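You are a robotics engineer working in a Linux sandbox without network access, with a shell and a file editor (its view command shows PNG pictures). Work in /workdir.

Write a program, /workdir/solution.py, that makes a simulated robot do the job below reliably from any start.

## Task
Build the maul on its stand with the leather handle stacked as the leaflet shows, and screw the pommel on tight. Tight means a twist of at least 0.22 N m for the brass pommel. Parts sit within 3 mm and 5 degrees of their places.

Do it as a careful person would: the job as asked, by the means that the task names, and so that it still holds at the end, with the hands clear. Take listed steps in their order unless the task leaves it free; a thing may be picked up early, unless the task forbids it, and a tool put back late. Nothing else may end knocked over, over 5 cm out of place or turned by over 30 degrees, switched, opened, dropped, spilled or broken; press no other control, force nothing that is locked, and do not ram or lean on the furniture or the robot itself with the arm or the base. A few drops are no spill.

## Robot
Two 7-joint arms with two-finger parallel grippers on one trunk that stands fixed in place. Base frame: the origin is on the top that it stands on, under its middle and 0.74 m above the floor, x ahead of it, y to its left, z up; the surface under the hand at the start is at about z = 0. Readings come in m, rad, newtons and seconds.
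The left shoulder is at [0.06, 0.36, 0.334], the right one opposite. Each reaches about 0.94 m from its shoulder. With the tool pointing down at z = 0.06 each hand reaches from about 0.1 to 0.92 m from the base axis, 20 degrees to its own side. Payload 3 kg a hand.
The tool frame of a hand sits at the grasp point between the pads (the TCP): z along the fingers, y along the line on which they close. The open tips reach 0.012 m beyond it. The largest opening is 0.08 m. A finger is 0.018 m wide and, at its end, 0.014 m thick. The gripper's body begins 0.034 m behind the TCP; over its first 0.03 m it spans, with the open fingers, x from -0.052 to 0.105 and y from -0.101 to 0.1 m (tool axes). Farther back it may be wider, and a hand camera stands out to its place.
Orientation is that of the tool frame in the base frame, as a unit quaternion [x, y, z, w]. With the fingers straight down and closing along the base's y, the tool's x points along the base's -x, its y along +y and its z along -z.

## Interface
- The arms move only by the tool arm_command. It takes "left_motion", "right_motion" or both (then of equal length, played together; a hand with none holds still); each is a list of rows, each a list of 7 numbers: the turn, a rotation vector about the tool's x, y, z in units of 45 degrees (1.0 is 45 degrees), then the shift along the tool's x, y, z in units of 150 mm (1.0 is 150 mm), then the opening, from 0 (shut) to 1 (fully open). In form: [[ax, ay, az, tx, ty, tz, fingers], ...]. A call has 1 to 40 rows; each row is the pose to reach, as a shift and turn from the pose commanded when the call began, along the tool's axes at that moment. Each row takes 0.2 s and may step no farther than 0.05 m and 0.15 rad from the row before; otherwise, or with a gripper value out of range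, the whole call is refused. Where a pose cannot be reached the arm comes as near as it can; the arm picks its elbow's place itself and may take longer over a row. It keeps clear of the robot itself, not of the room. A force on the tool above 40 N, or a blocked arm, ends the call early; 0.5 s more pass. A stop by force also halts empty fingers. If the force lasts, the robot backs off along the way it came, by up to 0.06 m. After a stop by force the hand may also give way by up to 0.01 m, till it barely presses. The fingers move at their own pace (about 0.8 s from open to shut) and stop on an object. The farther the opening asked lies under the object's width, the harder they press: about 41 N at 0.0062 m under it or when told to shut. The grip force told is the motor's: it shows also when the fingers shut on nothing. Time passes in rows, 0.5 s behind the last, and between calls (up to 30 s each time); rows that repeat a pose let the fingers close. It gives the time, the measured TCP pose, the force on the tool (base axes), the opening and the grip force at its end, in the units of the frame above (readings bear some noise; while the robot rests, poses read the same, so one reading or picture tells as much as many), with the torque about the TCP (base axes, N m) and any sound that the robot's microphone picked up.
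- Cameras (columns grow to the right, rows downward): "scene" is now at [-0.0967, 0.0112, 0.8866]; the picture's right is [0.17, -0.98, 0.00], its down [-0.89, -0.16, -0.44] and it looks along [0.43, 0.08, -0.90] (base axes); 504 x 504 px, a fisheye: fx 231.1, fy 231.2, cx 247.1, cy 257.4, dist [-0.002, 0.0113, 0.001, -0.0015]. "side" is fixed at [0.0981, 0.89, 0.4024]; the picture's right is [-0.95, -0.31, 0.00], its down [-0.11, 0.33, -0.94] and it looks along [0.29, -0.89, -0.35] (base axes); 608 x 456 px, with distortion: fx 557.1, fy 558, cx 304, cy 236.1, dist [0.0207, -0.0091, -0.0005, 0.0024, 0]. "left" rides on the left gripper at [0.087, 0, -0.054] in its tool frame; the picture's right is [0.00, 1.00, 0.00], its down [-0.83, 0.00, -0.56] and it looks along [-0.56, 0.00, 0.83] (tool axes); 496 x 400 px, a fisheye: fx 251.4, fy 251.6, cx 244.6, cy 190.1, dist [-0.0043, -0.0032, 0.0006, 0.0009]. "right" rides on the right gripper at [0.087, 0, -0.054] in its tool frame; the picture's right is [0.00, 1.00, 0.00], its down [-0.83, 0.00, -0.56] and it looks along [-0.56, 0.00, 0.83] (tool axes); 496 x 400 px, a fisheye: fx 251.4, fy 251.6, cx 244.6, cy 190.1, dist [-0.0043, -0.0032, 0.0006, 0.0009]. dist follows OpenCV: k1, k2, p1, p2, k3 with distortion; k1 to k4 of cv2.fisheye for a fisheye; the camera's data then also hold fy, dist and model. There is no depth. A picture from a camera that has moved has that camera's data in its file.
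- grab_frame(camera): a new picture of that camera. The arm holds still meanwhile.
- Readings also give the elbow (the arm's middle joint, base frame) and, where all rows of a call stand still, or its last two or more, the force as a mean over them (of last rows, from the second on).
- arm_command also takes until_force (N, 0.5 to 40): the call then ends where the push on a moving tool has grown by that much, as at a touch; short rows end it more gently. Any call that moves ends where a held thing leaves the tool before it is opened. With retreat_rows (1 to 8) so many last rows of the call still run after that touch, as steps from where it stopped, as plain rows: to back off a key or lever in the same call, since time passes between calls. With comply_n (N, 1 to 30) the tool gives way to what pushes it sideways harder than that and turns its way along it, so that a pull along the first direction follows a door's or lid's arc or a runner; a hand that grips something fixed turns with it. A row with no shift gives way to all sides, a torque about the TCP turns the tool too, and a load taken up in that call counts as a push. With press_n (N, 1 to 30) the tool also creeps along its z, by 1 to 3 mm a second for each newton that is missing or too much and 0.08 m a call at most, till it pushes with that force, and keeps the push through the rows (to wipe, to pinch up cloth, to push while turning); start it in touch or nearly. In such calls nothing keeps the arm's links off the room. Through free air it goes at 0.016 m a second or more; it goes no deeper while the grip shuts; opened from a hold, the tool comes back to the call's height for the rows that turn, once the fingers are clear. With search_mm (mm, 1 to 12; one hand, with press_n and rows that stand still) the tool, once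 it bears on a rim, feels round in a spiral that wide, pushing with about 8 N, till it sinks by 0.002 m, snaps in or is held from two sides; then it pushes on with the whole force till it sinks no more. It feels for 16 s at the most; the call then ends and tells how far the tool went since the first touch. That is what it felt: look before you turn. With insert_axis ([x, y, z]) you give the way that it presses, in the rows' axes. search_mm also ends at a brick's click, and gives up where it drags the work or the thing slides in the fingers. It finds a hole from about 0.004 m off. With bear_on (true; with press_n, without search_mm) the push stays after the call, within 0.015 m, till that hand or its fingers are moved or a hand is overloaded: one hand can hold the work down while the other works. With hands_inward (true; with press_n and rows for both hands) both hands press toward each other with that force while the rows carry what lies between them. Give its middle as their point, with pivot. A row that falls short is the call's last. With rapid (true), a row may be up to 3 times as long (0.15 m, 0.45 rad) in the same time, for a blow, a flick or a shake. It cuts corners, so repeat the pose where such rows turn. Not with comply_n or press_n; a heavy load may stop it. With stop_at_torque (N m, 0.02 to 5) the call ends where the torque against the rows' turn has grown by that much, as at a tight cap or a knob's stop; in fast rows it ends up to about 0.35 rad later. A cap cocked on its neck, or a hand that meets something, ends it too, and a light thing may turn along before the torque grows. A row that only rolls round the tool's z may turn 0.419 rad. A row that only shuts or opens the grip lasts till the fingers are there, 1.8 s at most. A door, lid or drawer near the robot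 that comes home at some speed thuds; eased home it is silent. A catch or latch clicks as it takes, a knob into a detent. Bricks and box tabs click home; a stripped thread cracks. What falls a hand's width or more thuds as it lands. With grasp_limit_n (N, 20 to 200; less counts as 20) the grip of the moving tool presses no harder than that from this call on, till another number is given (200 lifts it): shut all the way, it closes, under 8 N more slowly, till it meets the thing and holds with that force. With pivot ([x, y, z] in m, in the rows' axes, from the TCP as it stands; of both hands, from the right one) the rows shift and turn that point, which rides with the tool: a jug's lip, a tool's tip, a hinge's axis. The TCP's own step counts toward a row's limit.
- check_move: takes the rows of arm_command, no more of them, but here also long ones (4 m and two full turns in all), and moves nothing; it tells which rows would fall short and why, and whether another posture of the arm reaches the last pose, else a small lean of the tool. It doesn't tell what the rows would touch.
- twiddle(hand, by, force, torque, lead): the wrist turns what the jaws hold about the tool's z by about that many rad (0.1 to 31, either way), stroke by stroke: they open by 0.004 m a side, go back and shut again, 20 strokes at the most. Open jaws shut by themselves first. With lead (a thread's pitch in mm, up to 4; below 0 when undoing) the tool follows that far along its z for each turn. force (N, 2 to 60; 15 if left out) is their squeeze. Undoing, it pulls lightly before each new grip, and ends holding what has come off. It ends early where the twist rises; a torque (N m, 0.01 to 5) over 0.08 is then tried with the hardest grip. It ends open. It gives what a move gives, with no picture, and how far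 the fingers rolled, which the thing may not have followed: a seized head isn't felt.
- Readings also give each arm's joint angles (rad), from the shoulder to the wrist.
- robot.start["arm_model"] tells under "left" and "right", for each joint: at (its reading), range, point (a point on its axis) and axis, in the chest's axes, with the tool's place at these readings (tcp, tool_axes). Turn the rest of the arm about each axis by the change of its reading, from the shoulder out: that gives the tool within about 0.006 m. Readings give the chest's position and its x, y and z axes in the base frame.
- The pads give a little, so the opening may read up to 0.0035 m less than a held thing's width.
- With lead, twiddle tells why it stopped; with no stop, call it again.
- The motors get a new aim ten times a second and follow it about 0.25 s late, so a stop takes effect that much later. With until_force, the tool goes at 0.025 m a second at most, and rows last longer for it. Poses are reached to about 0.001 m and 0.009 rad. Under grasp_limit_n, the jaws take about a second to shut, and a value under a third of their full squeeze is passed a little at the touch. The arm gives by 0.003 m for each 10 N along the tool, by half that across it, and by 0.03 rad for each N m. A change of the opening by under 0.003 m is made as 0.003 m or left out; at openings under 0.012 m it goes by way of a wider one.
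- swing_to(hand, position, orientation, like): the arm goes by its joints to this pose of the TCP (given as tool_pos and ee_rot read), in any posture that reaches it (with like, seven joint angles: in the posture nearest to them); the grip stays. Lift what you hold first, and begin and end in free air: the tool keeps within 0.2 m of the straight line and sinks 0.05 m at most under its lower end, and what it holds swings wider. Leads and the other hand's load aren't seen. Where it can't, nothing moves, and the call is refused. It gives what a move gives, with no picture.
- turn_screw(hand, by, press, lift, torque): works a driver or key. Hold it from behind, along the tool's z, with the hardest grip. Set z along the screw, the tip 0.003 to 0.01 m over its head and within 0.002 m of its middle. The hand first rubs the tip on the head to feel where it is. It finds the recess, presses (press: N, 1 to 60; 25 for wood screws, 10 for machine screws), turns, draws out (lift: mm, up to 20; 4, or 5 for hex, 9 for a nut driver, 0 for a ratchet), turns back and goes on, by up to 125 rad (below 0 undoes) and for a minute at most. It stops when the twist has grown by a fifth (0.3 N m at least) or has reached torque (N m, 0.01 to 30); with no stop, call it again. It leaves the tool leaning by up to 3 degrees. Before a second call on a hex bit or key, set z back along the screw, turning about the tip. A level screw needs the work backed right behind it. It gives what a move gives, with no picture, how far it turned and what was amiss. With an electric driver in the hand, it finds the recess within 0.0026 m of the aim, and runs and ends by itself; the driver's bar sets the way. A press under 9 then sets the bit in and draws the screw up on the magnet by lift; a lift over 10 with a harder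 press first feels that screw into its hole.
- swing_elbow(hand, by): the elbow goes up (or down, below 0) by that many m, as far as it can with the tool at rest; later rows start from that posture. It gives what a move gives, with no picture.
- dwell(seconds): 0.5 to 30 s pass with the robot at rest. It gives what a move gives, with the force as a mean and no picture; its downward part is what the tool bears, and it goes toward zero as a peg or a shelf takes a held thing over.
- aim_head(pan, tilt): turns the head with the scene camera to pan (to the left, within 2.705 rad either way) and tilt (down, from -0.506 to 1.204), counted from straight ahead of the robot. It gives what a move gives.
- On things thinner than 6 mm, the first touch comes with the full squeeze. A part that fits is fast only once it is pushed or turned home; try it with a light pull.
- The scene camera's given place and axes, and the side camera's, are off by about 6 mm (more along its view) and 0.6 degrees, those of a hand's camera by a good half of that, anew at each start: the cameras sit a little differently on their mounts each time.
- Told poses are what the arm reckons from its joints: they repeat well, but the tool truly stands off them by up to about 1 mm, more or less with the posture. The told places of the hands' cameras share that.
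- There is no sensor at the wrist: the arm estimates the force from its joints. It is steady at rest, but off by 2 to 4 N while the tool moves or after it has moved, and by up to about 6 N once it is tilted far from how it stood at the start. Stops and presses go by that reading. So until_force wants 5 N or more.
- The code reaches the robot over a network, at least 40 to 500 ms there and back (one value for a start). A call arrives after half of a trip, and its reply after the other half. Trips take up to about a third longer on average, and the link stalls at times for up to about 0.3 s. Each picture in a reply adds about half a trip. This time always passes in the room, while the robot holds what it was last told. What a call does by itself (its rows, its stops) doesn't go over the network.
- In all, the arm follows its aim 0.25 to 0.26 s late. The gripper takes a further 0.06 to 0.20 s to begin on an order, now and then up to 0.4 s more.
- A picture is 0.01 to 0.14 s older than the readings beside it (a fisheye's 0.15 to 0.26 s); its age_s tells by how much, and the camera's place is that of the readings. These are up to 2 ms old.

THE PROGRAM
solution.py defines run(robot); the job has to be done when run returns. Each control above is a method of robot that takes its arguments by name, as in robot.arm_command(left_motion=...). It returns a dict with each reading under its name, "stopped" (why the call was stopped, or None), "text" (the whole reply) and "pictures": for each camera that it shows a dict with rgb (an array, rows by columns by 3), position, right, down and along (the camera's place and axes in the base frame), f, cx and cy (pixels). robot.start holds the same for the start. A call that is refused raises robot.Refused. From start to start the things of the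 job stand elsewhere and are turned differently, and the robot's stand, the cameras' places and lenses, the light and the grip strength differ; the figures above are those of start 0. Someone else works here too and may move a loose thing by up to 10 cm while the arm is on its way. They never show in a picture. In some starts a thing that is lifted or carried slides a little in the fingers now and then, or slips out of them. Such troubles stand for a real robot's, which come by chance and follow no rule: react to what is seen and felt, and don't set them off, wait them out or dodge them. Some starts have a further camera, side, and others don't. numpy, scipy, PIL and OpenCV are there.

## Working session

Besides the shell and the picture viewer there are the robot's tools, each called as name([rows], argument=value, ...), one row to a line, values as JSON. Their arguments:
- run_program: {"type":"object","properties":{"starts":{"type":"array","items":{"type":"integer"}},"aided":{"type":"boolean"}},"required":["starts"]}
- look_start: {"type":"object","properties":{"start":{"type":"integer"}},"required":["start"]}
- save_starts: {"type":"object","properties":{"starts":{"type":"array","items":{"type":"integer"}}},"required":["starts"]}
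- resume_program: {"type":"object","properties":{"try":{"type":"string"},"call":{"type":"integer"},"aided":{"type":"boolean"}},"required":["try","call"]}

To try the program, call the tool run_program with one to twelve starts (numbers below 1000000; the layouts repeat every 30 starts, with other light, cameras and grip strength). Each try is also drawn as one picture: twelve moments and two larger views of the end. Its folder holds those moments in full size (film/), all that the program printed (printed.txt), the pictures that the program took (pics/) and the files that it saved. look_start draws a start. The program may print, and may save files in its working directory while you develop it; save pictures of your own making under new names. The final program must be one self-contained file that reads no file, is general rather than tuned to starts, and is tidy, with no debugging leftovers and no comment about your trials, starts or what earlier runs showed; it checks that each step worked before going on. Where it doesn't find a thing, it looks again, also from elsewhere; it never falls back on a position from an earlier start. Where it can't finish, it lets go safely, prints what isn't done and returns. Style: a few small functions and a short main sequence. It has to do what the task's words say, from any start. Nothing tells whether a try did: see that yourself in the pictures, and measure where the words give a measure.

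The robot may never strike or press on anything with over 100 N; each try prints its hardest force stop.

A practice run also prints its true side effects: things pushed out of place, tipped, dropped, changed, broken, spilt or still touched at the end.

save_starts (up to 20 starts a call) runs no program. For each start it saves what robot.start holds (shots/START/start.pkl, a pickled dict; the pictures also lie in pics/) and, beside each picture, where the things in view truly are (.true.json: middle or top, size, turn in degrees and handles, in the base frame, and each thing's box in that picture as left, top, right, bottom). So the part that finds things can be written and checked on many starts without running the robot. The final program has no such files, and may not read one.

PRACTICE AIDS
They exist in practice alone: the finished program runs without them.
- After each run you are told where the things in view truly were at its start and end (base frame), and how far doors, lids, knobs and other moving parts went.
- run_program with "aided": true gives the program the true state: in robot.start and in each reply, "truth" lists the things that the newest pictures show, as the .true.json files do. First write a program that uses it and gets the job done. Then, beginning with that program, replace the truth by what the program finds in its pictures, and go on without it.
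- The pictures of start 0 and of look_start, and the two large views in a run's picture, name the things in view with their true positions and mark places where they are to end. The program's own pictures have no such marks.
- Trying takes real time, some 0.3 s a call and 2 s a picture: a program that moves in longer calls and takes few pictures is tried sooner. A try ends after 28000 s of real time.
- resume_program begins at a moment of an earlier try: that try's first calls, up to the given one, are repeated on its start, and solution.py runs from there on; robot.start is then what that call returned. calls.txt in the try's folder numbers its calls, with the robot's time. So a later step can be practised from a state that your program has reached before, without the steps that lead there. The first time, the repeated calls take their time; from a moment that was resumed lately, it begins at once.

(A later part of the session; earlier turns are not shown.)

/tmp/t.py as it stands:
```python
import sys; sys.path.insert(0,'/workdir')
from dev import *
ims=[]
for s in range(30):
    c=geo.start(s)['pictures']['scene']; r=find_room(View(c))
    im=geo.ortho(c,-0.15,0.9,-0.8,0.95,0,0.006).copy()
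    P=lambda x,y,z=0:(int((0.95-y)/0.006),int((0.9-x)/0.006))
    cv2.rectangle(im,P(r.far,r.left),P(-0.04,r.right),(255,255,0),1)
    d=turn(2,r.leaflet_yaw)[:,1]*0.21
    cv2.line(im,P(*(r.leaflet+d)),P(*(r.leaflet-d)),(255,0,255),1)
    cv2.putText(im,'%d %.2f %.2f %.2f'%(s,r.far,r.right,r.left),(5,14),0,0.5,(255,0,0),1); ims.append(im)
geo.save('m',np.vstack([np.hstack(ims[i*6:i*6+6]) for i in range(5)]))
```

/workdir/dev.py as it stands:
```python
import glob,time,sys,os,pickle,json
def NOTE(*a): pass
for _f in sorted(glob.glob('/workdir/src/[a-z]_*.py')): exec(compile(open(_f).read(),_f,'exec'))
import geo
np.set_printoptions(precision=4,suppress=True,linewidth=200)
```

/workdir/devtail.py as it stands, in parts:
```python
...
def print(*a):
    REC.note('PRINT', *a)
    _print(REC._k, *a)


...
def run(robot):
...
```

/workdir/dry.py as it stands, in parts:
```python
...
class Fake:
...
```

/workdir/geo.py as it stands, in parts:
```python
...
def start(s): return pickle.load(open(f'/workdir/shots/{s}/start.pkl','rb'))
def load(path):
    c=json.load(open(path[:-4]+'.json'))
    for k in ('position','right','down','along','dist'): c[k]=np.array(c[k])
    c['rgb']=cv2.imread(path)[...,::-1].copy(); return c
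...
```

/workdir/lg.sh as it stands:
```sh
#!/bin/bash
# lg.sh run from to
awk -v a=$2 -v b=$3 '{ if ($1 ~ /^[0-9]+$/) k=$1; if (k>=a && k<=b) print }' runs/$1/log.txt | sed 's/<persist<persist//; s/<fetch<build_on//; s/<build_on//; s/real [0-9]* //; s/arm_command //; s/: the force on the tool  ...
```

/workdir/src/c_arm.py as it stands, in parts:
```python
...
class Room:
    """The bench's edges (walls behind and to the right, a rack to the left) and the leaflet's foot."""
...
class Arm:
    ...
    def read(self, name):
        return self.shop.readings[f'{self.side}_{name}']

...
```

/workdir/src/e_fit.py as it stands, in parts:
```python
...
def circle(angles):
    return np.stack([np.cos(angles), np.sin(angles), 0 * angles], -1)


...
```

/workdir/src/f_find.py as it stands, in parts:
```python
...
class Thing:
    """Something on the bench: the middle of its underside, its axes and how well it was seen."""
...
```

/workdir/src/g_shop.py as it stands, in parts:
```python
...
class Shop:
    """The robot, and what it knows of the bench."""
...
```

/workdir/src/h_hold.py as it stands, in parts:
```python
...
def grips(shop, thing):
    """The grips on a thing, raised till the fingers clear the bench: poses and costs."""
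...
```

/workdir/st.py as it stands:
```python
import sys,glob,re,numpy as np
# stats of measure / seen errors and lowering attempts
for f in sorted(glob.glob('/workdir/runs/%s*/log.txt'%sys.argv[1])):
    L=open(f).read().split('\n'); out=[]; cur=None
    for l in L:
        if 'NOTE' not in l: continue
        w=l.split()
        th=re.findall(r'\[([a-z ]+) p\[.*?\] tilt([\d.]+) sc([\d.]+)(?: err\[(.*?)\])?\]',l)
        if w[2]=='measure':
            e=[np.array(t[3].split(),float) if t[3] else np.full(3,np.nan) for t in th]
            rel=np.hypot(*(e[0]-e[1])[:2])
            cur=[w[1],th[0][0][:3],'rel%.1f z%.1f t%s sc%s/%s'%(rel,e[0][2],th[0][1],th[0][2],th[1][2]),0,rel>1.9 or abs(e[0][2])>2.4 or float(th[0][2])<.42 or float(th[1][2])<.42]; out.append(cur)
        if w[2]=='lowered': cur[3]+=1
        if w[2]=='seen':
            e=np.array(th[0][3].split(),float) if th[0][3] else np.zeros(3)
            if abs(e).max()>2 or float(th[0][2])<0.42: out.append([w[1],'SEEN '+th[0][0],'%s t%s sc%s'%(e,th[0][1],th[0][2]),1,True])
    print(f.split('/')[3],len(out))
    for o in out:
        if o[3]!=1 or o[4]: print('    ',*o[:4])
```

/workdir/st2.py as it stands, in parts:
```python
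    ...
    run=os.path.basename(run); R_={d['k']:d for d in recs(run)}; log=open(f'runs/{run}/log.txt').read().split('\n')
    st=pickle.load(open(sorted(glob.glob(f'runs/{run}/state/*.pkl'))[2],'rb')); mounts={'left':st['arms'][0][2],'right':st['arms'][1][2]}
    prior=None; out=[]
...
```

```bash
cd /workdir && ./lg.sh 023_start17 228 275 240; cat > hm.py <<'E'
import sys,glob,pickle,numpy as np,cv2
ims=[]
for r in sys.argv[1:]:
  for d in sorted(glob.glob('runs/'+r+'*')):
    s=pickle.load(open(sorted(glob.glob(d+'/state/*.pkl'))[1],'rb'))
    h=s['heights']; im=np.dstack([(h*9000).clip(0,255).astype(np.uint8)]*3).copy()
    right=s['room']['right']
    for t in s['loose']:
        cv2.circle(im,(int((t['p'][1]-right)/.002),int((t['p'][0]+.04)/.002)),8,(0,255,0) if t['p'][2]>.0045 else (0,0,255),1)
    for p in s['spots']: cv2.circle(im,(int((p[1]-right)/.002),int((p[0]+.04)/.002)),1,(255,0,0),1)
    o=np.zeros((400,620,3),np.uint8); im=im[:400,:620]; o[:im.shape[0],:im.shape[1]]=im; o=o[::-1,::-1].copy(); cv2.putText(o,d[5:],(5,20),0,.6,(0,255,255)); ims.append(o[:,:])
while len(ims)%3: ims.append(ims[0]*0)
cv2.imwrite('v/m.png',np.vstack([np.hstack(ims[i:i+3]) for i in range(0,len(ims),3)]))
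E
python hm.py 023
```

```text
228 t=415.1 right move<reach<pick [0.359, -0.093, 0.0536] w 0.047 F [1.2, 0.2, 3.3] q    
229 t=417.1 right move<reach<pick [0.3589, -0.0996, 0.0252] w 0.047 F [0.0, 1.0, 0.1] q   {'until_force': 8} 
230 t=418.7 right grip<pick [0.3589, -0.0996, 0.0251] w 0.0321 F [0.0, 1.0, 0.2] q    
231 t=420.1 right move<lift_out<pick [0.3595, -0.092, 0.0541] w 0.0321 F [0.9, 1.2, -0.1] q    
232 t=422.0 right move<lift_out<pick [0.359, -0.0924, 0.1136] w 0.0321 F [-1.2, 0.1, -0.5] q    
233 t=423.9 swing_to right swing<take_up<present<put_on [0.3772, -0.0422, 0.2133] w 0.0321 F [-0.3, -0.3, -0.7] q [0.62, -0.028, 0.161, 2.403, 0.03, 0.946, 0.162] ('OFF', [0.41, -0.03, 0.37, 2.4, 0.04, 0.95, 0.16])  
234 t=425.6 swing_to right swing<take_up<present<put_on [0.3205, 0.024, 0.2564] w 0.0321 F [1.0, 0.2, 0.5] q [0.436, -0.063, 0.464, 2.316, 0.267, 1.075, 0.74]   
235 PIC right look<measure<put_on
   NOTE 235 measure right [natural disc p[0.3202 0.0238 0.2403] tilt1.7 sc0.59 err[-0.3  0.1 -0.2]] [stand p[0.276  0.0248 0.    ] tilt0.0 sc0.55 err[ 1.  -0.8  0.5]]
   NOTE 235 prior [natural disc p[0.32   0.0239 0.2404] tilt0.3 sc0.89 err[-0.   0.1 -0.3]]
236 t=427.3 right move<reach<put_on [0.2766, 0.0246, 0.2549] w 0.0321 F [-1.4, -0.4, -0.1] q    
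237 t=428.3 right move<put_on [0.2761, 0.0247, 0.248] w 0.0321 F [-0.5, 0.0, 1.5] q    
238 t=434.2 right move<put_on [0.2755, 0.0249, 0.1998] w 0.0321 F [2.2, -1.8, 0.4] q   {'until_force': 6} 
   NOTE 238 lowered natural disc [ -0.378   0.073 183.744] [ 2.2 -1.8  0.4]
239 t=435.5 right grip [0.2755, 0.0249, 0.1998] w 0.0529 F [1.7, -1.3, 0.5] q    
240 t=437.1 right move<reach [0.2743, 0.025, 0.2746] w 0.0529 F [0.9, -0.1, -0.2] q    
241 PIC right look
   NOTE 241 top natural disc 0.27914757 9.68868 natural
STEP 241 build_on red spacer
PRINT the right arm cannot get there; trying again
242 t=438.5 right move<raise_hands<let_go [0.275, 0.0251, 0.2851] w 0.0529 F [2.2, -1.1, 0.7] q    
243 t=440.5 swing_to right swing<raise_hands<let_go [0.4299, -0.3244, 0.4238] w 0.0529 F [-2.0, 0.1, 1.2] q [-0.168, -0.398, 0.209, 2.196, 0.087, 1.641, 0.009]   
244 t=442.7 swing_to left swing<take_up<look_at<survey [0.5002, 0.4584, 0.3096] w 0.0527 F [-0.1, -0.6, -0.9] q [-0.487, -0.122, 0.257, 2.225, 0.037, 1.286, 0.005]   
245 PIC left look<look_at<survey
246 t=444.6 swing_to left swing<take_up<look_at<survey [0.2996, 0.5479, 0.3092] w 0.0527 F [0.1, -1.3, 1.6] q [-0.538, -0.63, -0.194, 2.688, 0.037, 1.278, 0.616]   
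247 PIC left look<look_at<survey
248 t=447.1 swing_to left swing<take_up<look_at<survey [0.3591, 0.2735, 0.3035] w 0.0527 F [-1.1, 1.5, 0.4] q [0.176, -0.438, -0.007, 2.557, 0.18, 1.442, 0.374]   
249 PIC left look<look_at<survey
250 t=448.8 swing_to left swing<take_up<look_at<survey [0.4294, 0.3239, 0.424] w 0.0527 F [-0.2, 0.9, -0.5] q [-0.171, -0.403, 0.213, 2.199, 0.091, 1.637, 0.003]   
251 t=450.7 swing_to right swing<take_up<look_at<survey [0.33, -0.1972, 0.2846] w 0.0529 F [0.8, -0.7, 1.0] q [0.347, -0.414, 0.443, 2.599, -0.314, 1.381, -0.726]   
252 PIC right look<look_at<survey
253 t=452.6 swing_to right swing<take_up<look_at<survey [0.2009, -0.0867, 0.3031] w 0.0529 F [0.5, 0.3, 0.9] q [0.648, -0.456, 0.41, 2.531, 0.145, 1.491, -0.115]   
254 PIC right look<look_at<survey
255 t=454.9 swing_to right swing<take_up<look_at<survey [0.4005, -0.0585, 0.3089] w 0.0529 F [0.0, -1.3, 1.7] q [0.478, -0.19, 0.311, 2.321, -0.173, 1.131, -0.969]   
256 PIC right look<look_at<survey
257 t=464.4 swing_to right swing<take_up<approach<pick [0.4294, -0.3251, 0.4244] w 0.0529 F [1.4, -1.1, 0.9] q [-0.169, -0.403, 0.209, 2.197, 0.087, 1.639, 0.009]   
258 t=466.3 swing_to left swing<take_up<approach<pick [0.4427, 0.0447, 0.3576] w 0.0527 F [-0.5, -0.8, 0.8] q [0.342, -0.145, 0.335, 2.147, 0.04, 1.196, 0.239]   
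259 t=468.0 swing_to left swing<take_up<approach<pick [0.2382, -0.0884, 0.1032] w 0.0527 F [-0.4, -0.5, 1.4] q [0.857, 0.328, 0.305, 2.279, -0.009, 0.792, 0.382]   
260 PIC left look<approach<pick
261 t=469.8 left move<reach<approach<pick [0.2189, -0.14, 0.0734] w 0.0726 F [2.5, 0.2, 0.1] q    
262 PIC left look<approach<pick
   NOTE 262 seen red spacer [red spacer p[ 0.2102 -0.1312  0.0164] tilt0.2 sc0.56 err[-0.2  1.2  1.1]] [red spacer p[ 0.2092 -0.1305  0.015 ] tilt0.1 sc0.85 err[0.8 0.5 2.5]] 0.54
263 t=471.7 left move<reach<pick [0.216, -0.1366, 0.0541] w 0.0467 F [0.8, -2.7, 0.8] q    
264 t=474.0 left move<reach<pick [0.2105, -0.1314, 0.0251] w 0.0467 F [0.7, -0.8, 2.3] q   {'until_force': 8} 
265 t=475.8 left grip<pick [0.2099, -0.1315, 0.0251] w 0.0313 F [0.2, 0.9, 0.9] q    
266 t=477.0 left move<lift_out<pick [0.216, -0.1366, 0.0539] w 0.0313 F [-0.1, -0.3, -0.7] q    
267 t=478.7 left move<lift_out<pick [0.2157, -0.137, 0.114] w 0.0313 F [0.0, 0.2, -1.3] q    
268 t=480.4 swing_to left swing<take_up<present<put_on [0.2955, -0.0157, 0.2487] w 0.0313 F [-0.7, -2.0, 1.1] q [0.71, -0.059, 0.305, 2.323, -0.007, 1.138, -0.106]   
269 PIC left look<measure<put_on
   NOTE 269 measure left [red spacer p[ 0.2955 -0.0158  0.2409] tilt0.9 sc0.55 err[-0.5  1.8 -0.4]] [stand p[0.2755 0.0239 0.    ] tilt0.0 sc0.53 err[1.5 0.1 0.5]]
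   NOTE 269 prior [red spacer p[ 0.2955 -0.0157  0.24  ] tilt0.0 sc0.85 err[-0.5  1.7  0.5]]
270 t=482.1 left move<reach<put_on [0.2756, 0.0243, 0.2473] w 0.0313 F [0.7, -2.1, -0.3] q    
271 t=483.1 left move<put_on [0.2751, 0.0232, 0.2389] w 0.0313 F [-0.1, -0.7, 1.3] q    
272 t=488.0 left move<put_on [0.2759, 0.0239, 0.2009] w 0.0313 F [-0.6, -0.3, 0.0] q   {'until_force': 6} 
   NOTE 272 lowered red spacer [  0.484  -0.166 193.125] [-0.6 -0.3  0. ]
273 t=489.3 left grip [0.2758, 0.0239, 0.2009] w 0.0532 F [-0.9, 0.3, 0.0] q    
274 t=490.7 left move<reach [0.2754, 0.0245, 0.2742] w 0.0532 F [0.6, -0.9, 1.1] q    
275 PIC left look
   NOTE 275 top red spacer 1.1582454 443.46906 red
STEP 275 build_on tan disc
```

View /workdir/v/m.png

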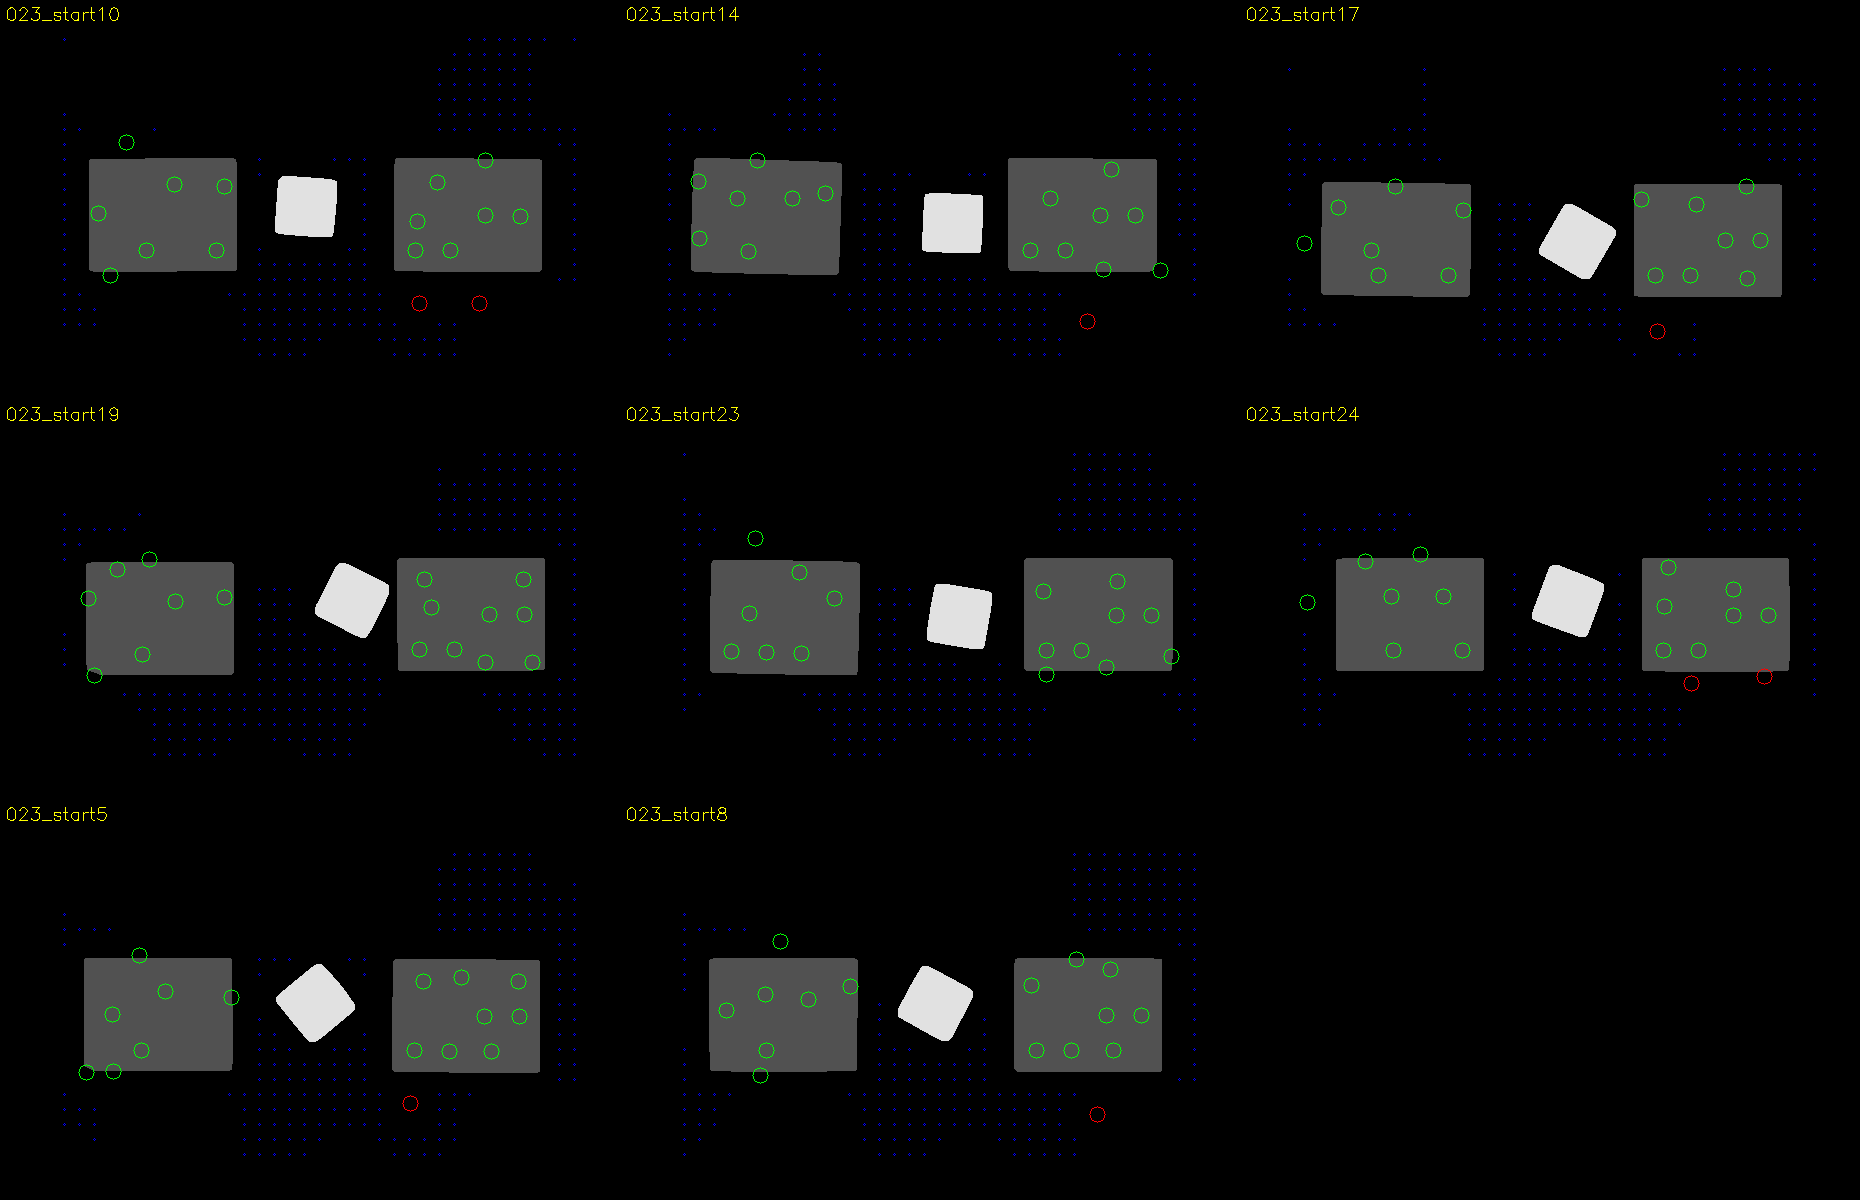

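```bash
cd /workdir && cat > load.py <<'E'
from dry import *
def load(run,k):
    n=int(run.split('start')[1]); f=Fake(geo.start(n%30)); S=f.shop=Shop(f)
    s=pickle.load(open(f'runs/{run}/state/{k:03d}.pkl','rb'))
    T=lambda d:None if d is None else Thing(**{k:v for k,v in d.items() if k in Thing.__dataclass_fields__})
    S.room=Room(**s['room']); S.maul=T(s['maul']); S.loose=[T(t) for t in s['loose']]
    for key in s:
        if key not in('room','maul','loose','arms'): setattr(S,key,s[key])
    for a,(o,h,m) in zip(S.arms,s['arms']): a.opening,a.held,a.mount=o,T(h),m
    with open(f'runs/{run}/all.pkl','rb') as fh:
        while True:
            try: kk,name,tag,kw,r=pickle.load(fh)
            except EOFError: break
            if kk>k: break
            S.readings.update(r)
    return f,S
E
cat > t5.py <<'E'
from load import *
from t import terms
f,S=load('023_start17',241)
for th in S.loose:
    print(th.kind,th.p.round(4),np.degrees(th.tilt).round(),th.score,len(grips(S,th)[0]))
E
python t5.py; python st.py 023 | tail -40
```

```text
red spacer [ 0.2784 -0.3427  0.0092] 0.0 0.8129204728047812 0
red spacer [ 0.2094 -0.1292  0.016 ] 0.0 0.7939072142190698 157
washer [ 0.2094 -0.1996  0.0162] 0.0 0.9150438939964731 151
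natural disc [0.2079 0.2861 0.0109] 0.0 0.818081829386641 157
tan disc [ 0.2052 -0.312   0.0078] 0.0 0.8829479122788282 151
tan disc [ 0.3886 -0.3128  0.0055] 8.0 0.8358897668877503 80
black disc [ 0.0991 -0.1336 -0.0004] 0.0 0.8459829991634913 141
pommel [ 0.3495 -0.2097  0.0007] 0.0 0.7293211820282335 132
turquoise spacer [ 0.2787 -0.2711  0.0094] 0.0 0.8166006310968599 0
     269 red rel2.6 z-0.4 t0.9 sc0.55/0.53 1
     305 SEEN red spacer [1.1 2.6 1.4] t33.1 sc0.56 1
     313 red rel1.9 z1.1 t0.8 sc0.53/0.70 1
     330 nat rel2.0 z0.0 t5.3 sc0.61/0.52 1
     348 tan rel2.3 z0.9 t1.3 sc0.56/0.52 1
     404 was rel2.5 z-0.5 t0.6 sc0.56/0.66 1
     423 pom relnan znan t11.2 sc0.47/0.56 3
023_start19 16
     103 bla rel2.2 z0.7 t0.7 sc0.49/0.62 1
     193 tan rel2.9 z1.5 t1.3 sc0.53/0.51 1
     282 bla rel2.1 z0.6 t3.8 sc0.57/0.55 1
023_start23 16
     82 hea rel2.4 z-0.7 t0.2 sc0.70/0.65 1
     117 bla rel2.1 z1.1 t0.8 sc0.55/0.62 1
     211 tan rel1.9 z1.1 t0.2 sc0.52/0.53 1
023_start24 21
     37 SEEN rod [-0.8  0.9 -2.3] t102.5 sc0.45 1
     70 SEEN rod [-1.1  0.  -2.5] t0.2 sc0.67 1
     77 rod rel0.7 z-2.6 t0.0 sc0.43/0.68 1
     105 SEEN bolster [-1.4 -1.2 -2.7] t16.4 sc0.61 1
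     124 SEEN black disc [-2.1 -0.4  0.3] t0.1 sc0.52 1
     168 tan rel1.4 z2.8 t0.3 sc0.60/0.60 1
     205 red rel0.7 z3.8 t4.6 sc0.65/0.52 1
     241 red rel1.1 z3.2 t4.4 sc0.65/0.63 1
     259 nat rel2.1 z1.5 t0.6 sc0.58/0.59 1
     306 SEEN black disc [0.  0.1 2.6] t19.2 sc0.56 1
     314 bla rel1.6 z3.6 t0.4 sc0.56/0.54 1
     333 was rel1.2 z2.7 t1.3 sc0.62/0.68 1
023_start5 18
     70 SEEN bolster [-1.3 -1.  -2.7] t26.5 sc0.59 1
     78 bol rel2.5 z-1.3 t0.9 sc0.59/0.62 1
     115 tur rel1.9 z0.6 t0.8 sc0.48/0.57 1
     151 nat rel2.1 z1.8 t0.3 sc0.63/0.60 1
     170 red rel2.2 z2.5 t0.2 sc0.57/0.55 1
     182 SEEN tan disc [-38.5  63.6  -5.8] t26.2 sc0.40 1
     231 nat rel3.1 z-1.1 t1.2 sc0.61/0.64 1
     250 tan rel2.0 z1.9 t0.2 sc0.52/0.51 1
     285 bla rel2.1 z0.3 t0.7 sc0.54/0.58 1
023_start8 16
     267 nat rel2.2 z-1.2 t1.1 sc0.67/0.67 1
```

```bash
cd /workdir && cat st.py; python st.py 023 | head -42; cat cm.py; ./lg.sh 023_start17 300 320 250; ./lg.sh 023_start17 410 440 250
```

```text
import sys,glob,re,numpy as np
# stats of measure / seen errors and lowering attempts
for f in sorted(glob.glob('/workdir/runs/%s*/log.txt'%sys.argv[1])):
    L=open(f).read().split('\n'); out=[]; cur=None
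    for l in L:
        if 'NOTE' not in l: continue
        w=l.split()
        th=re.findall(r'\[([a-z ]+) p\[.*?\] tilt([\d.]+) sc([\d.]+)(?: err\[(.*?)\])?\]',l)
        if w[2]=='measure':
            e=[np.array(t[3].split(),float) if t[3] else np.full(3,np.nan) for t in th]
            rel=np.hypot(*(e[0]-e[1])[:2])
            cur=[w[1],th[0][0][:3],'rel%.1f z%.1f t%s sc%s/%s'%(rel,e[0][2],th[0][1],th[0][2],th[1][2]),0,rel>1.9 or abs(e[0][2])>2.4 or float(th[0][2])<.42 or float(th[1][2])<.42]; out.append(cur)
        if w[2]=='lowered': cur[3]+=1
        if w[2]=='seen':
            e=np.array(th[0][3].split(),float) if th[0][3] else np.zeros(3)
            if abs(e).max()>2 or float(th[0][2])<0.42: out.append([w[1],'SEEN '+th[0][0],'%s t%s sc%s'%(e,th[0][1],th[0][2]),1,True])
    print(f.split('/')[3],len(out))
    for o in out:
        if o[3]!=1 or o[4]: print('    ',*o[:4])
023_start10 17
     129 tur rel1.9 z-0.1 t0.3 sc0.51/0.61 1
     266 SEEN turquoise spacer [-0.6 -0.3  2.4] t0.0 sc0.58 1
023_start14 17
     43 rod rel1.4 z-2.7 t0.2 sc0.43/0.75 1
     53 SEEN head [-0.2  0.5 -2.7] t17.6 sc0.67 1
     78 bol rel2.3 z-0.6 t1.0 sc0.59/0.51 1
     189 tan rel2.1 z-0.2 t0.7 sc0.53/0.61 1
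     225 nat rel1.9 z-0.6 t1.4 sc0.54/0.65 1
023_start17 20
     37 SEEN rod [ 0.8  0.4 -5.6] t99.5 sc0.54 1
     55 SEEN rod [ 0.   1.4 -2.3] t95.1 sc0.52 1
     101 SEEN rod [-1.  -3.4  6. ] t99.1 sc0.54 1
     161 bol rel2.1 z-1.0 t0.5 sc0.54/0.64 1
     178 bla rel2.8 z0.7 t1.0 sc0.60/0.65 1
     269 red rel2.6 z-0.4 t0.9 sc0.55/0.53 1
     305 SEEN red spacer [1.1 2.6 1.4] t33.1 sc0.56 1
     313 red rel1.9 z1.1 t0.8 sc0.53/0.70 1
     330 nat rel2.0 z0.0 t5.3 sc0.61/0.52 1
     348 tan rel2.3 z0.9 t1.3 sc0.56/0.52 1
     404 was rel2.5 z-0.5 t0.6 sc0.56/0.66 1
     423 pom relnan znan t11.2 sc0.47/0.56 3
023_start19 16
     103 bla rel2.2 z0.7 t0.7 sc0.49/0.62 1
     193 tan rel2.9 z1.5 t1.3 sc0.53/0.51 1
     282 bla rel2.1 z0.6 t3.8 sc0.57/0.55 1
023_start23 16
     82 hea rel2.4 z-0.7 t0.2 sc0.70/0.65 1
     117 bla rel2.1 z1.1 t0.8 sc0.55/0.62 1
     211 tan rel1.9 z1.1 t0.2 sc0.52/0.53 1
023_start24 21
     37 SEEN rod [-0.8  0.9 -2.3] t102.5 sc0.45 1
     70 SEEN rod [-1.1  0.  -2.5] t0.2 sc0.67 1
     77 rod rel0.7 z-2.6 t0.0 sc0.43/0.68 1
     105 SEEN bolster [-1.4 -1.2 -2.7] t16.4 sc0.61 1
     124 SEEN black disc [-2.1 -0.4  0.3] t0.1 sc0.52 1
     168 tan rel1.4 z2.8 t0.3 sc0.60/0.60 1
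     205 red rel0.7 z3.8 t4.6 sc0.65/0.52 1
     241 red rel1.1 z3.2 t4.4 sc0.65/0.63 1
     259 nat rel2.1 z1.5 t0.6 sc0.58/0.59 1
     306 SEEN black disc [0.  0.1 2.6] t19.2 sc0.56 1
     314 bla rel1.6 z3.6 t0.4 sc0.56/0.54 1
import sys,glob,cv2,numpy as np
# cm.py cols glob...
fs=[f for g in sys.argv[2:] for f in sorted(glob.glob('/workdir/runs/'+g))]
ims=[]
for f in fs:
    i=cv2.imread(f); cv2.putText(i,f.split('/')[3][4:],(3,295),0,0.42,(0,255,255),1); ims.append(i)
c=int(sys.argv[1])
while len(ims)%c: ims.append(ims[0]*0)
cv2.imwrite('/workdir/v/m.png',np.vstack([np.hstack(ims[i:i+c]) for i in range(0,len(ims),c)])); print(len(fs))
300 t=530.5 swing_to left swing<take_up<approach<pick [0.4803, 0.1575, 0.358] w 0.0532 F [-0.2, 1.6, 1.2] q [0.183, -0.112, 0.276, 2.087, -0.028, 1.417, 0.003]   
301 t=532.3 swing_to left swing<take_up<approach<pick [0.3538, -0.02, 0.1233] w 0.0532 F [0.0, -0.6, 0.9] q [0.695, 0.365, 0.276, 2.136, -0.281, 1.1, -0.271]   
302 t=534.0 swing_to left swing<take_up<approach<pick [0.2908, -0.2718, 0.1047] w 0.0532 F [0.5, -2.1, 0.4] q [1.011, 0.677, 0.246, 1.717, -0.295, 0.773, -0.475]   
303 PIC left look<approach<pick
304 t=535.7 left move<reach<approach<pick [0.2806, -0.3251, 0.0751] w 0.0732 F [-0.5, 0.0, 0.9] q    
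305 PIC left look<approach<pick
   NOTE 305 seen red spacer [red spacer p[ 0.2804 -0.3329  0.0145] tilt33.1 sc0.56 err[1.1 2.6 1.4]] [red spacer p[ 0.2824 -0.33    0.016 ] tilt28.8 sc0.81 err[-0.7 -0.1 -0.2]] 0.514
306 t=537.7 left move<reach<pick [0.2847, -0.3253, 0.0549] w 0.0473 F [-0.5, -0.3, -0.7] q    
307 t=539.9 left move<reach<pick [0.2832, -0.327, 0.0247] w 0.0473 F [-1.0, -1.0, 0.2] q   {'until_force': 8} 
308 t=541.5 left grip<pick [0.2833, -0.327, 0.0247] w 0.0316 F [-1.0, -1.0, 0.2] q    
309 t=543.0 left move<lift_out<pick [0.285, -0.3255, 0.0549] w 0.0316 F [0.2, -0.8, -2.0] q    
310 t=544.8 left move<lift_out<pick [0.2842, -0.3259, 0.1144] w 0.0316 F [0.2, 0.4, -1.1] q    
311 t=546.6 swing_to left swing<take_up<present<put_on [0.2877, -0.2324, 0.2299] w 0.0316 F [0.2, -0.6, 0.0] q [0.932, 0.393, 0.278, 1.815, -0.012, 0.981, 0.03]   
312 t=548.8 swing_to left swing<take_up<present<put_on [0.3157, 0.0441, 0.2526] w 0.0316 F [1.8, 0.7, -0.4] q [0.709, -0.185, -0.003, 2.499, 0.532, 1.122, 0.843]   
313 PIC left look<measure<put_on
   NOTE 313 measure left [red spacer p[0.3158 0.0442 0.2414] tilt0.8 sc0.53 err[-0.9 -0.2  1.1]] [stand p[0.2763 0.0231 0.    ] tilt0.0 sc0.70 err[0.7 0.9 0.5]]
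   NOTE 313 prior [red spacer p[0.3156 0.044  0.2405] tilt0.1 sc0.81 err[-0.6 -0.   2. ]]
314 t=550.5 left move<reach<put_on [0.276, 0.0228, 0.2507] w 0.0316 F [0.3, -0.5, 0.2] q    
315 t=551.6 left move<put_on [0.2768, 0.023, 0.2419] w 0.0316 F [1.4, 0.9, 0.1] q    
316 t=556.6 left move<put_on [0.2756, 0.0237, 0.2005] w 0.0316 F [0.3, 0.7, -0.6] q   {'until_force': 6} 
   NOTE 316 lowered red spacer [ -0.452   0.604 189.28 ] [ 0.3  0.7 -0.6]
317 t=557.7 left grip [0.2756, 0.0237, 0.2004] w 0.0535 F [-0.5, 0.7, -0.6] q    
318 t=559.1 left move<reach [0.2755, 0.024, 0.2748] w 0.0535 F [0.2, 1.3, -1.0] q    
319 PIC left look
   NOTE 319 top red spacer 0.3594713 28.485239 red
STEP 319 build_on natural disc
320 t=562.2 swing_to left swing<take_up<approach<pick [0.2956, 0.316, 0.0913] w 0.0535 F [0.3, 0.8, 0.3] q [-0.257, 0.12, 0.276, 2.712, 0.227, 1.091, 0.122]   
410 PIC right look
   NOTE 410 top washer 0.13899401 21.661453 steel
STEP 410 build_on pommel
411 t=694.9 swing_to right swing<take_up<approach<pick [0.3314, -0.0695, 0.219] w 0.0529 F [-1.7, -0.7, 1.4] q [0.595, 0.08, 0.106, 2.262, 0.243, 1.424, 0.26]   
412 t=696.4 swing_to right swing<take_up<approach<pick [0.394, -0.2623, 0.0991] w 0.0529 F [-0.3, -0.1, 1.5] q [0.215, 0.161, 0.021, 2.534, 0.14, 0.962, 0.126]   
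413 PIC right look<approach<pick
414 t=698.1 right move<reach<approach<pick [0.3741, -0.2106, 0.0691] w 0.0759 F [-0.3, -1.7, 2.9] q    
415 PIC right look<approach<pick
   NOTE 415 seen pommel [pommel p[ 0.3518 -0.2067  0.0091] tilt14.9 sc0.47] [pommel p[ 0.3486 -0.2112  0.0086] tilt0.1 sc0.76] 0.443
416 t=700.4 right move<reach<pick [0.3585, -0.2178, 0.0607] w 0.05 F [0.1, -0.8, 1.8] q    
417 t=702.7 right move<reach<pick [0.3479, -0.2114, 0.0325] w 0.05 F [-0.8, -0.8, 0.4] q   {'until_force': 8} 
418 t=704.4 right grip<pick [0.3478, -0.2116, 0.0329] w 0.0351 F [-1.4, -0.1, 1.2] q    
419 t=705.7 right move<lift_out<pick [0.3586, -0.2172, 0.0605] w 0.0348 F [0.6, 0.0, -1.0] q    
420 t=707.6 right move<lift_out<pick [0.3577, -0.2181, 0.1201] w 0.0348 F [-0.3, -1.9, -0.8] q    
421 t=709.3 swing_to right swing<take_up<present<put_on [0.3866, -0.0517, 0.2081] w 0.0348 F [1.0, -1.7, -0.5] q [0.353, 0.089, 0.302, 2.276, 0.281, 1.164, 0.145]   
422 t=711.0 swing_to right swing<take_up<present<put_on [0.3106, 0.0546, 0.2647] w 0.0348 F [-0.2, -0.3, 0.0] q [0.843, 0.194, 0.136, 1.96, 0.112, 1.499, 0.255]   
423 PIC right look<measure<put_on
   NOTE 423 measure right [pommel p[0.3122 0.0558 0.2405] tilt11.2 sc0.47] [stand p[0.275  0.0251 0.    ] tilt0.0 sc0.56 err[ 2.  -1.1  0.5]]
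   NOTE 423 prior [pommel p[0.3108 0.0545 0.2401] tilt0.2 sc0.76]
424 t=712.7 right move<reach<put_on [0.2772, 0.0267, 0.2643] w 0.0348 F [-1.7, 0.8, 1.3] q    
425 t=713.8 right move<put_on [0.2771, 0.0269, 0.2553] w 0.0348 F [-1.6, -0.8, -0.9] q    
426 t=715.3 right move<put_on [0.2771, 0.0275, 0.2519] w 0.0348 F [-1.6, 0.0, 0.3] q   {'until_force': 6} stopped in row 4 (right hand)
   NOTE 426 lowered pommel [  0.064   0.495 227.732] [-1.6  0.   0.3]
427 t=716.3 right move<put_on [0.2797, 0.0267, 0.255] w 0.0348 F [-2.0, -2.6, -0.2] q    
428 t=717.8 right move<put_on [0.2797, 0.027, 0.2513] w 0.0348 F [-1.7, -1.7, 2.3] q   {'until_force': 6} stopped in row 4 (right hand)
   NOTE 428 lowered pommel [  2.664  -0.005 227.132] [-1.7 -1.7  2.3]
429 t=718.8 right move<put_on [0.2781, 0.0287, 0.2552] w 0.0348 F [-0.7, -0.2, -0.3] q    
430 t=721.2 right move<put_on [0.2785, 0.0295, 0.2432] w 0.0348 F [0.7, -0.7, 0.8] q   {'until_force': 6} stopped in row 8 (right hand)
   NOTE 430 lowered pommel [  1.464   2.495 219.032] [ 0.7 -0.7  0.8]
431 t=722.6 right grip [0.2778, 0.0295, 0.2433] w 0.0559 F [-0.2, 0.5, 1.6] q    
432 t=723.9 right move<reach [0.2779, 0.0295, 0.2753] w 0.0559 F [-2.1, 0.4, 1.8] q    
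433 PIC right look
   NOTE 433 top pommel 0.09617964 378.93744 brass
STEP 433 tighten
434 t=726.1 swing_to right swing<take_up<grip_pommel<tighten [0.2749, 0.0255, 0.2845] w 0.0559 F [1.1, -1.1, 1.9] q [0.632, -0.283, 0.421, 2.484, 0.145, 0.925, -0.354]   
435 t=727.2 right grip<grip_pommel<tighten [0.2749, 0.0255, 0.2844] w 0.05 F [1.1, -1.0, 2.0] q    
436 PIC right look<grip_pommel<tighten
437 t=728.5 right move<reach<grip_pommel<tighten [0.2751, 0.0248, 0.2606] w 0.05 F [-2.0, -1.1, 0.5] q    
438 PIC right look<grip_pommel<tighten
   NOTE 438 pommel [pommel p[0.2753 0.0231 0.2217] tilt0.8 sc0.56]
439 t=731.1 right move<reach<grip_pommel<tighten [0.2754, 0.0234, 0.2355] w 0.05 F [0.5, -2.0, 1.3] q   {'until_force': 8} 
440 t=732.8 right roll<tighten [0.275, 0.0236, 0.2352] w 0.05 F [1.2, -3.3, 0.7] q    
```

```bash
cd /workdir && python - <<'E'
import glob,re,cv2,numpy as np,pickle
ims=[]
for d in sorted(glob.glob('runs/023*')):
    L=open(d+'/log.txt').read()
    ks=[(int(k),t) for k,t in re.findall(r'NOTE (\d+) (seen pommel|measure \w+ \[pommel|pommel)',L)]
    row=[]
    for k,t in ks[-4:]:
        f=sorted(glob.glob(f'{d}/crops/{k:03d}_{t.split()[0]}_0*.png'))[0]; row.append(cv2.imread(f))
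    ims.append(np.vstack(row))
cv2.imwrite('v/m.png',np.hstack(ims[:6]))
E
```

```text
(no output)
```

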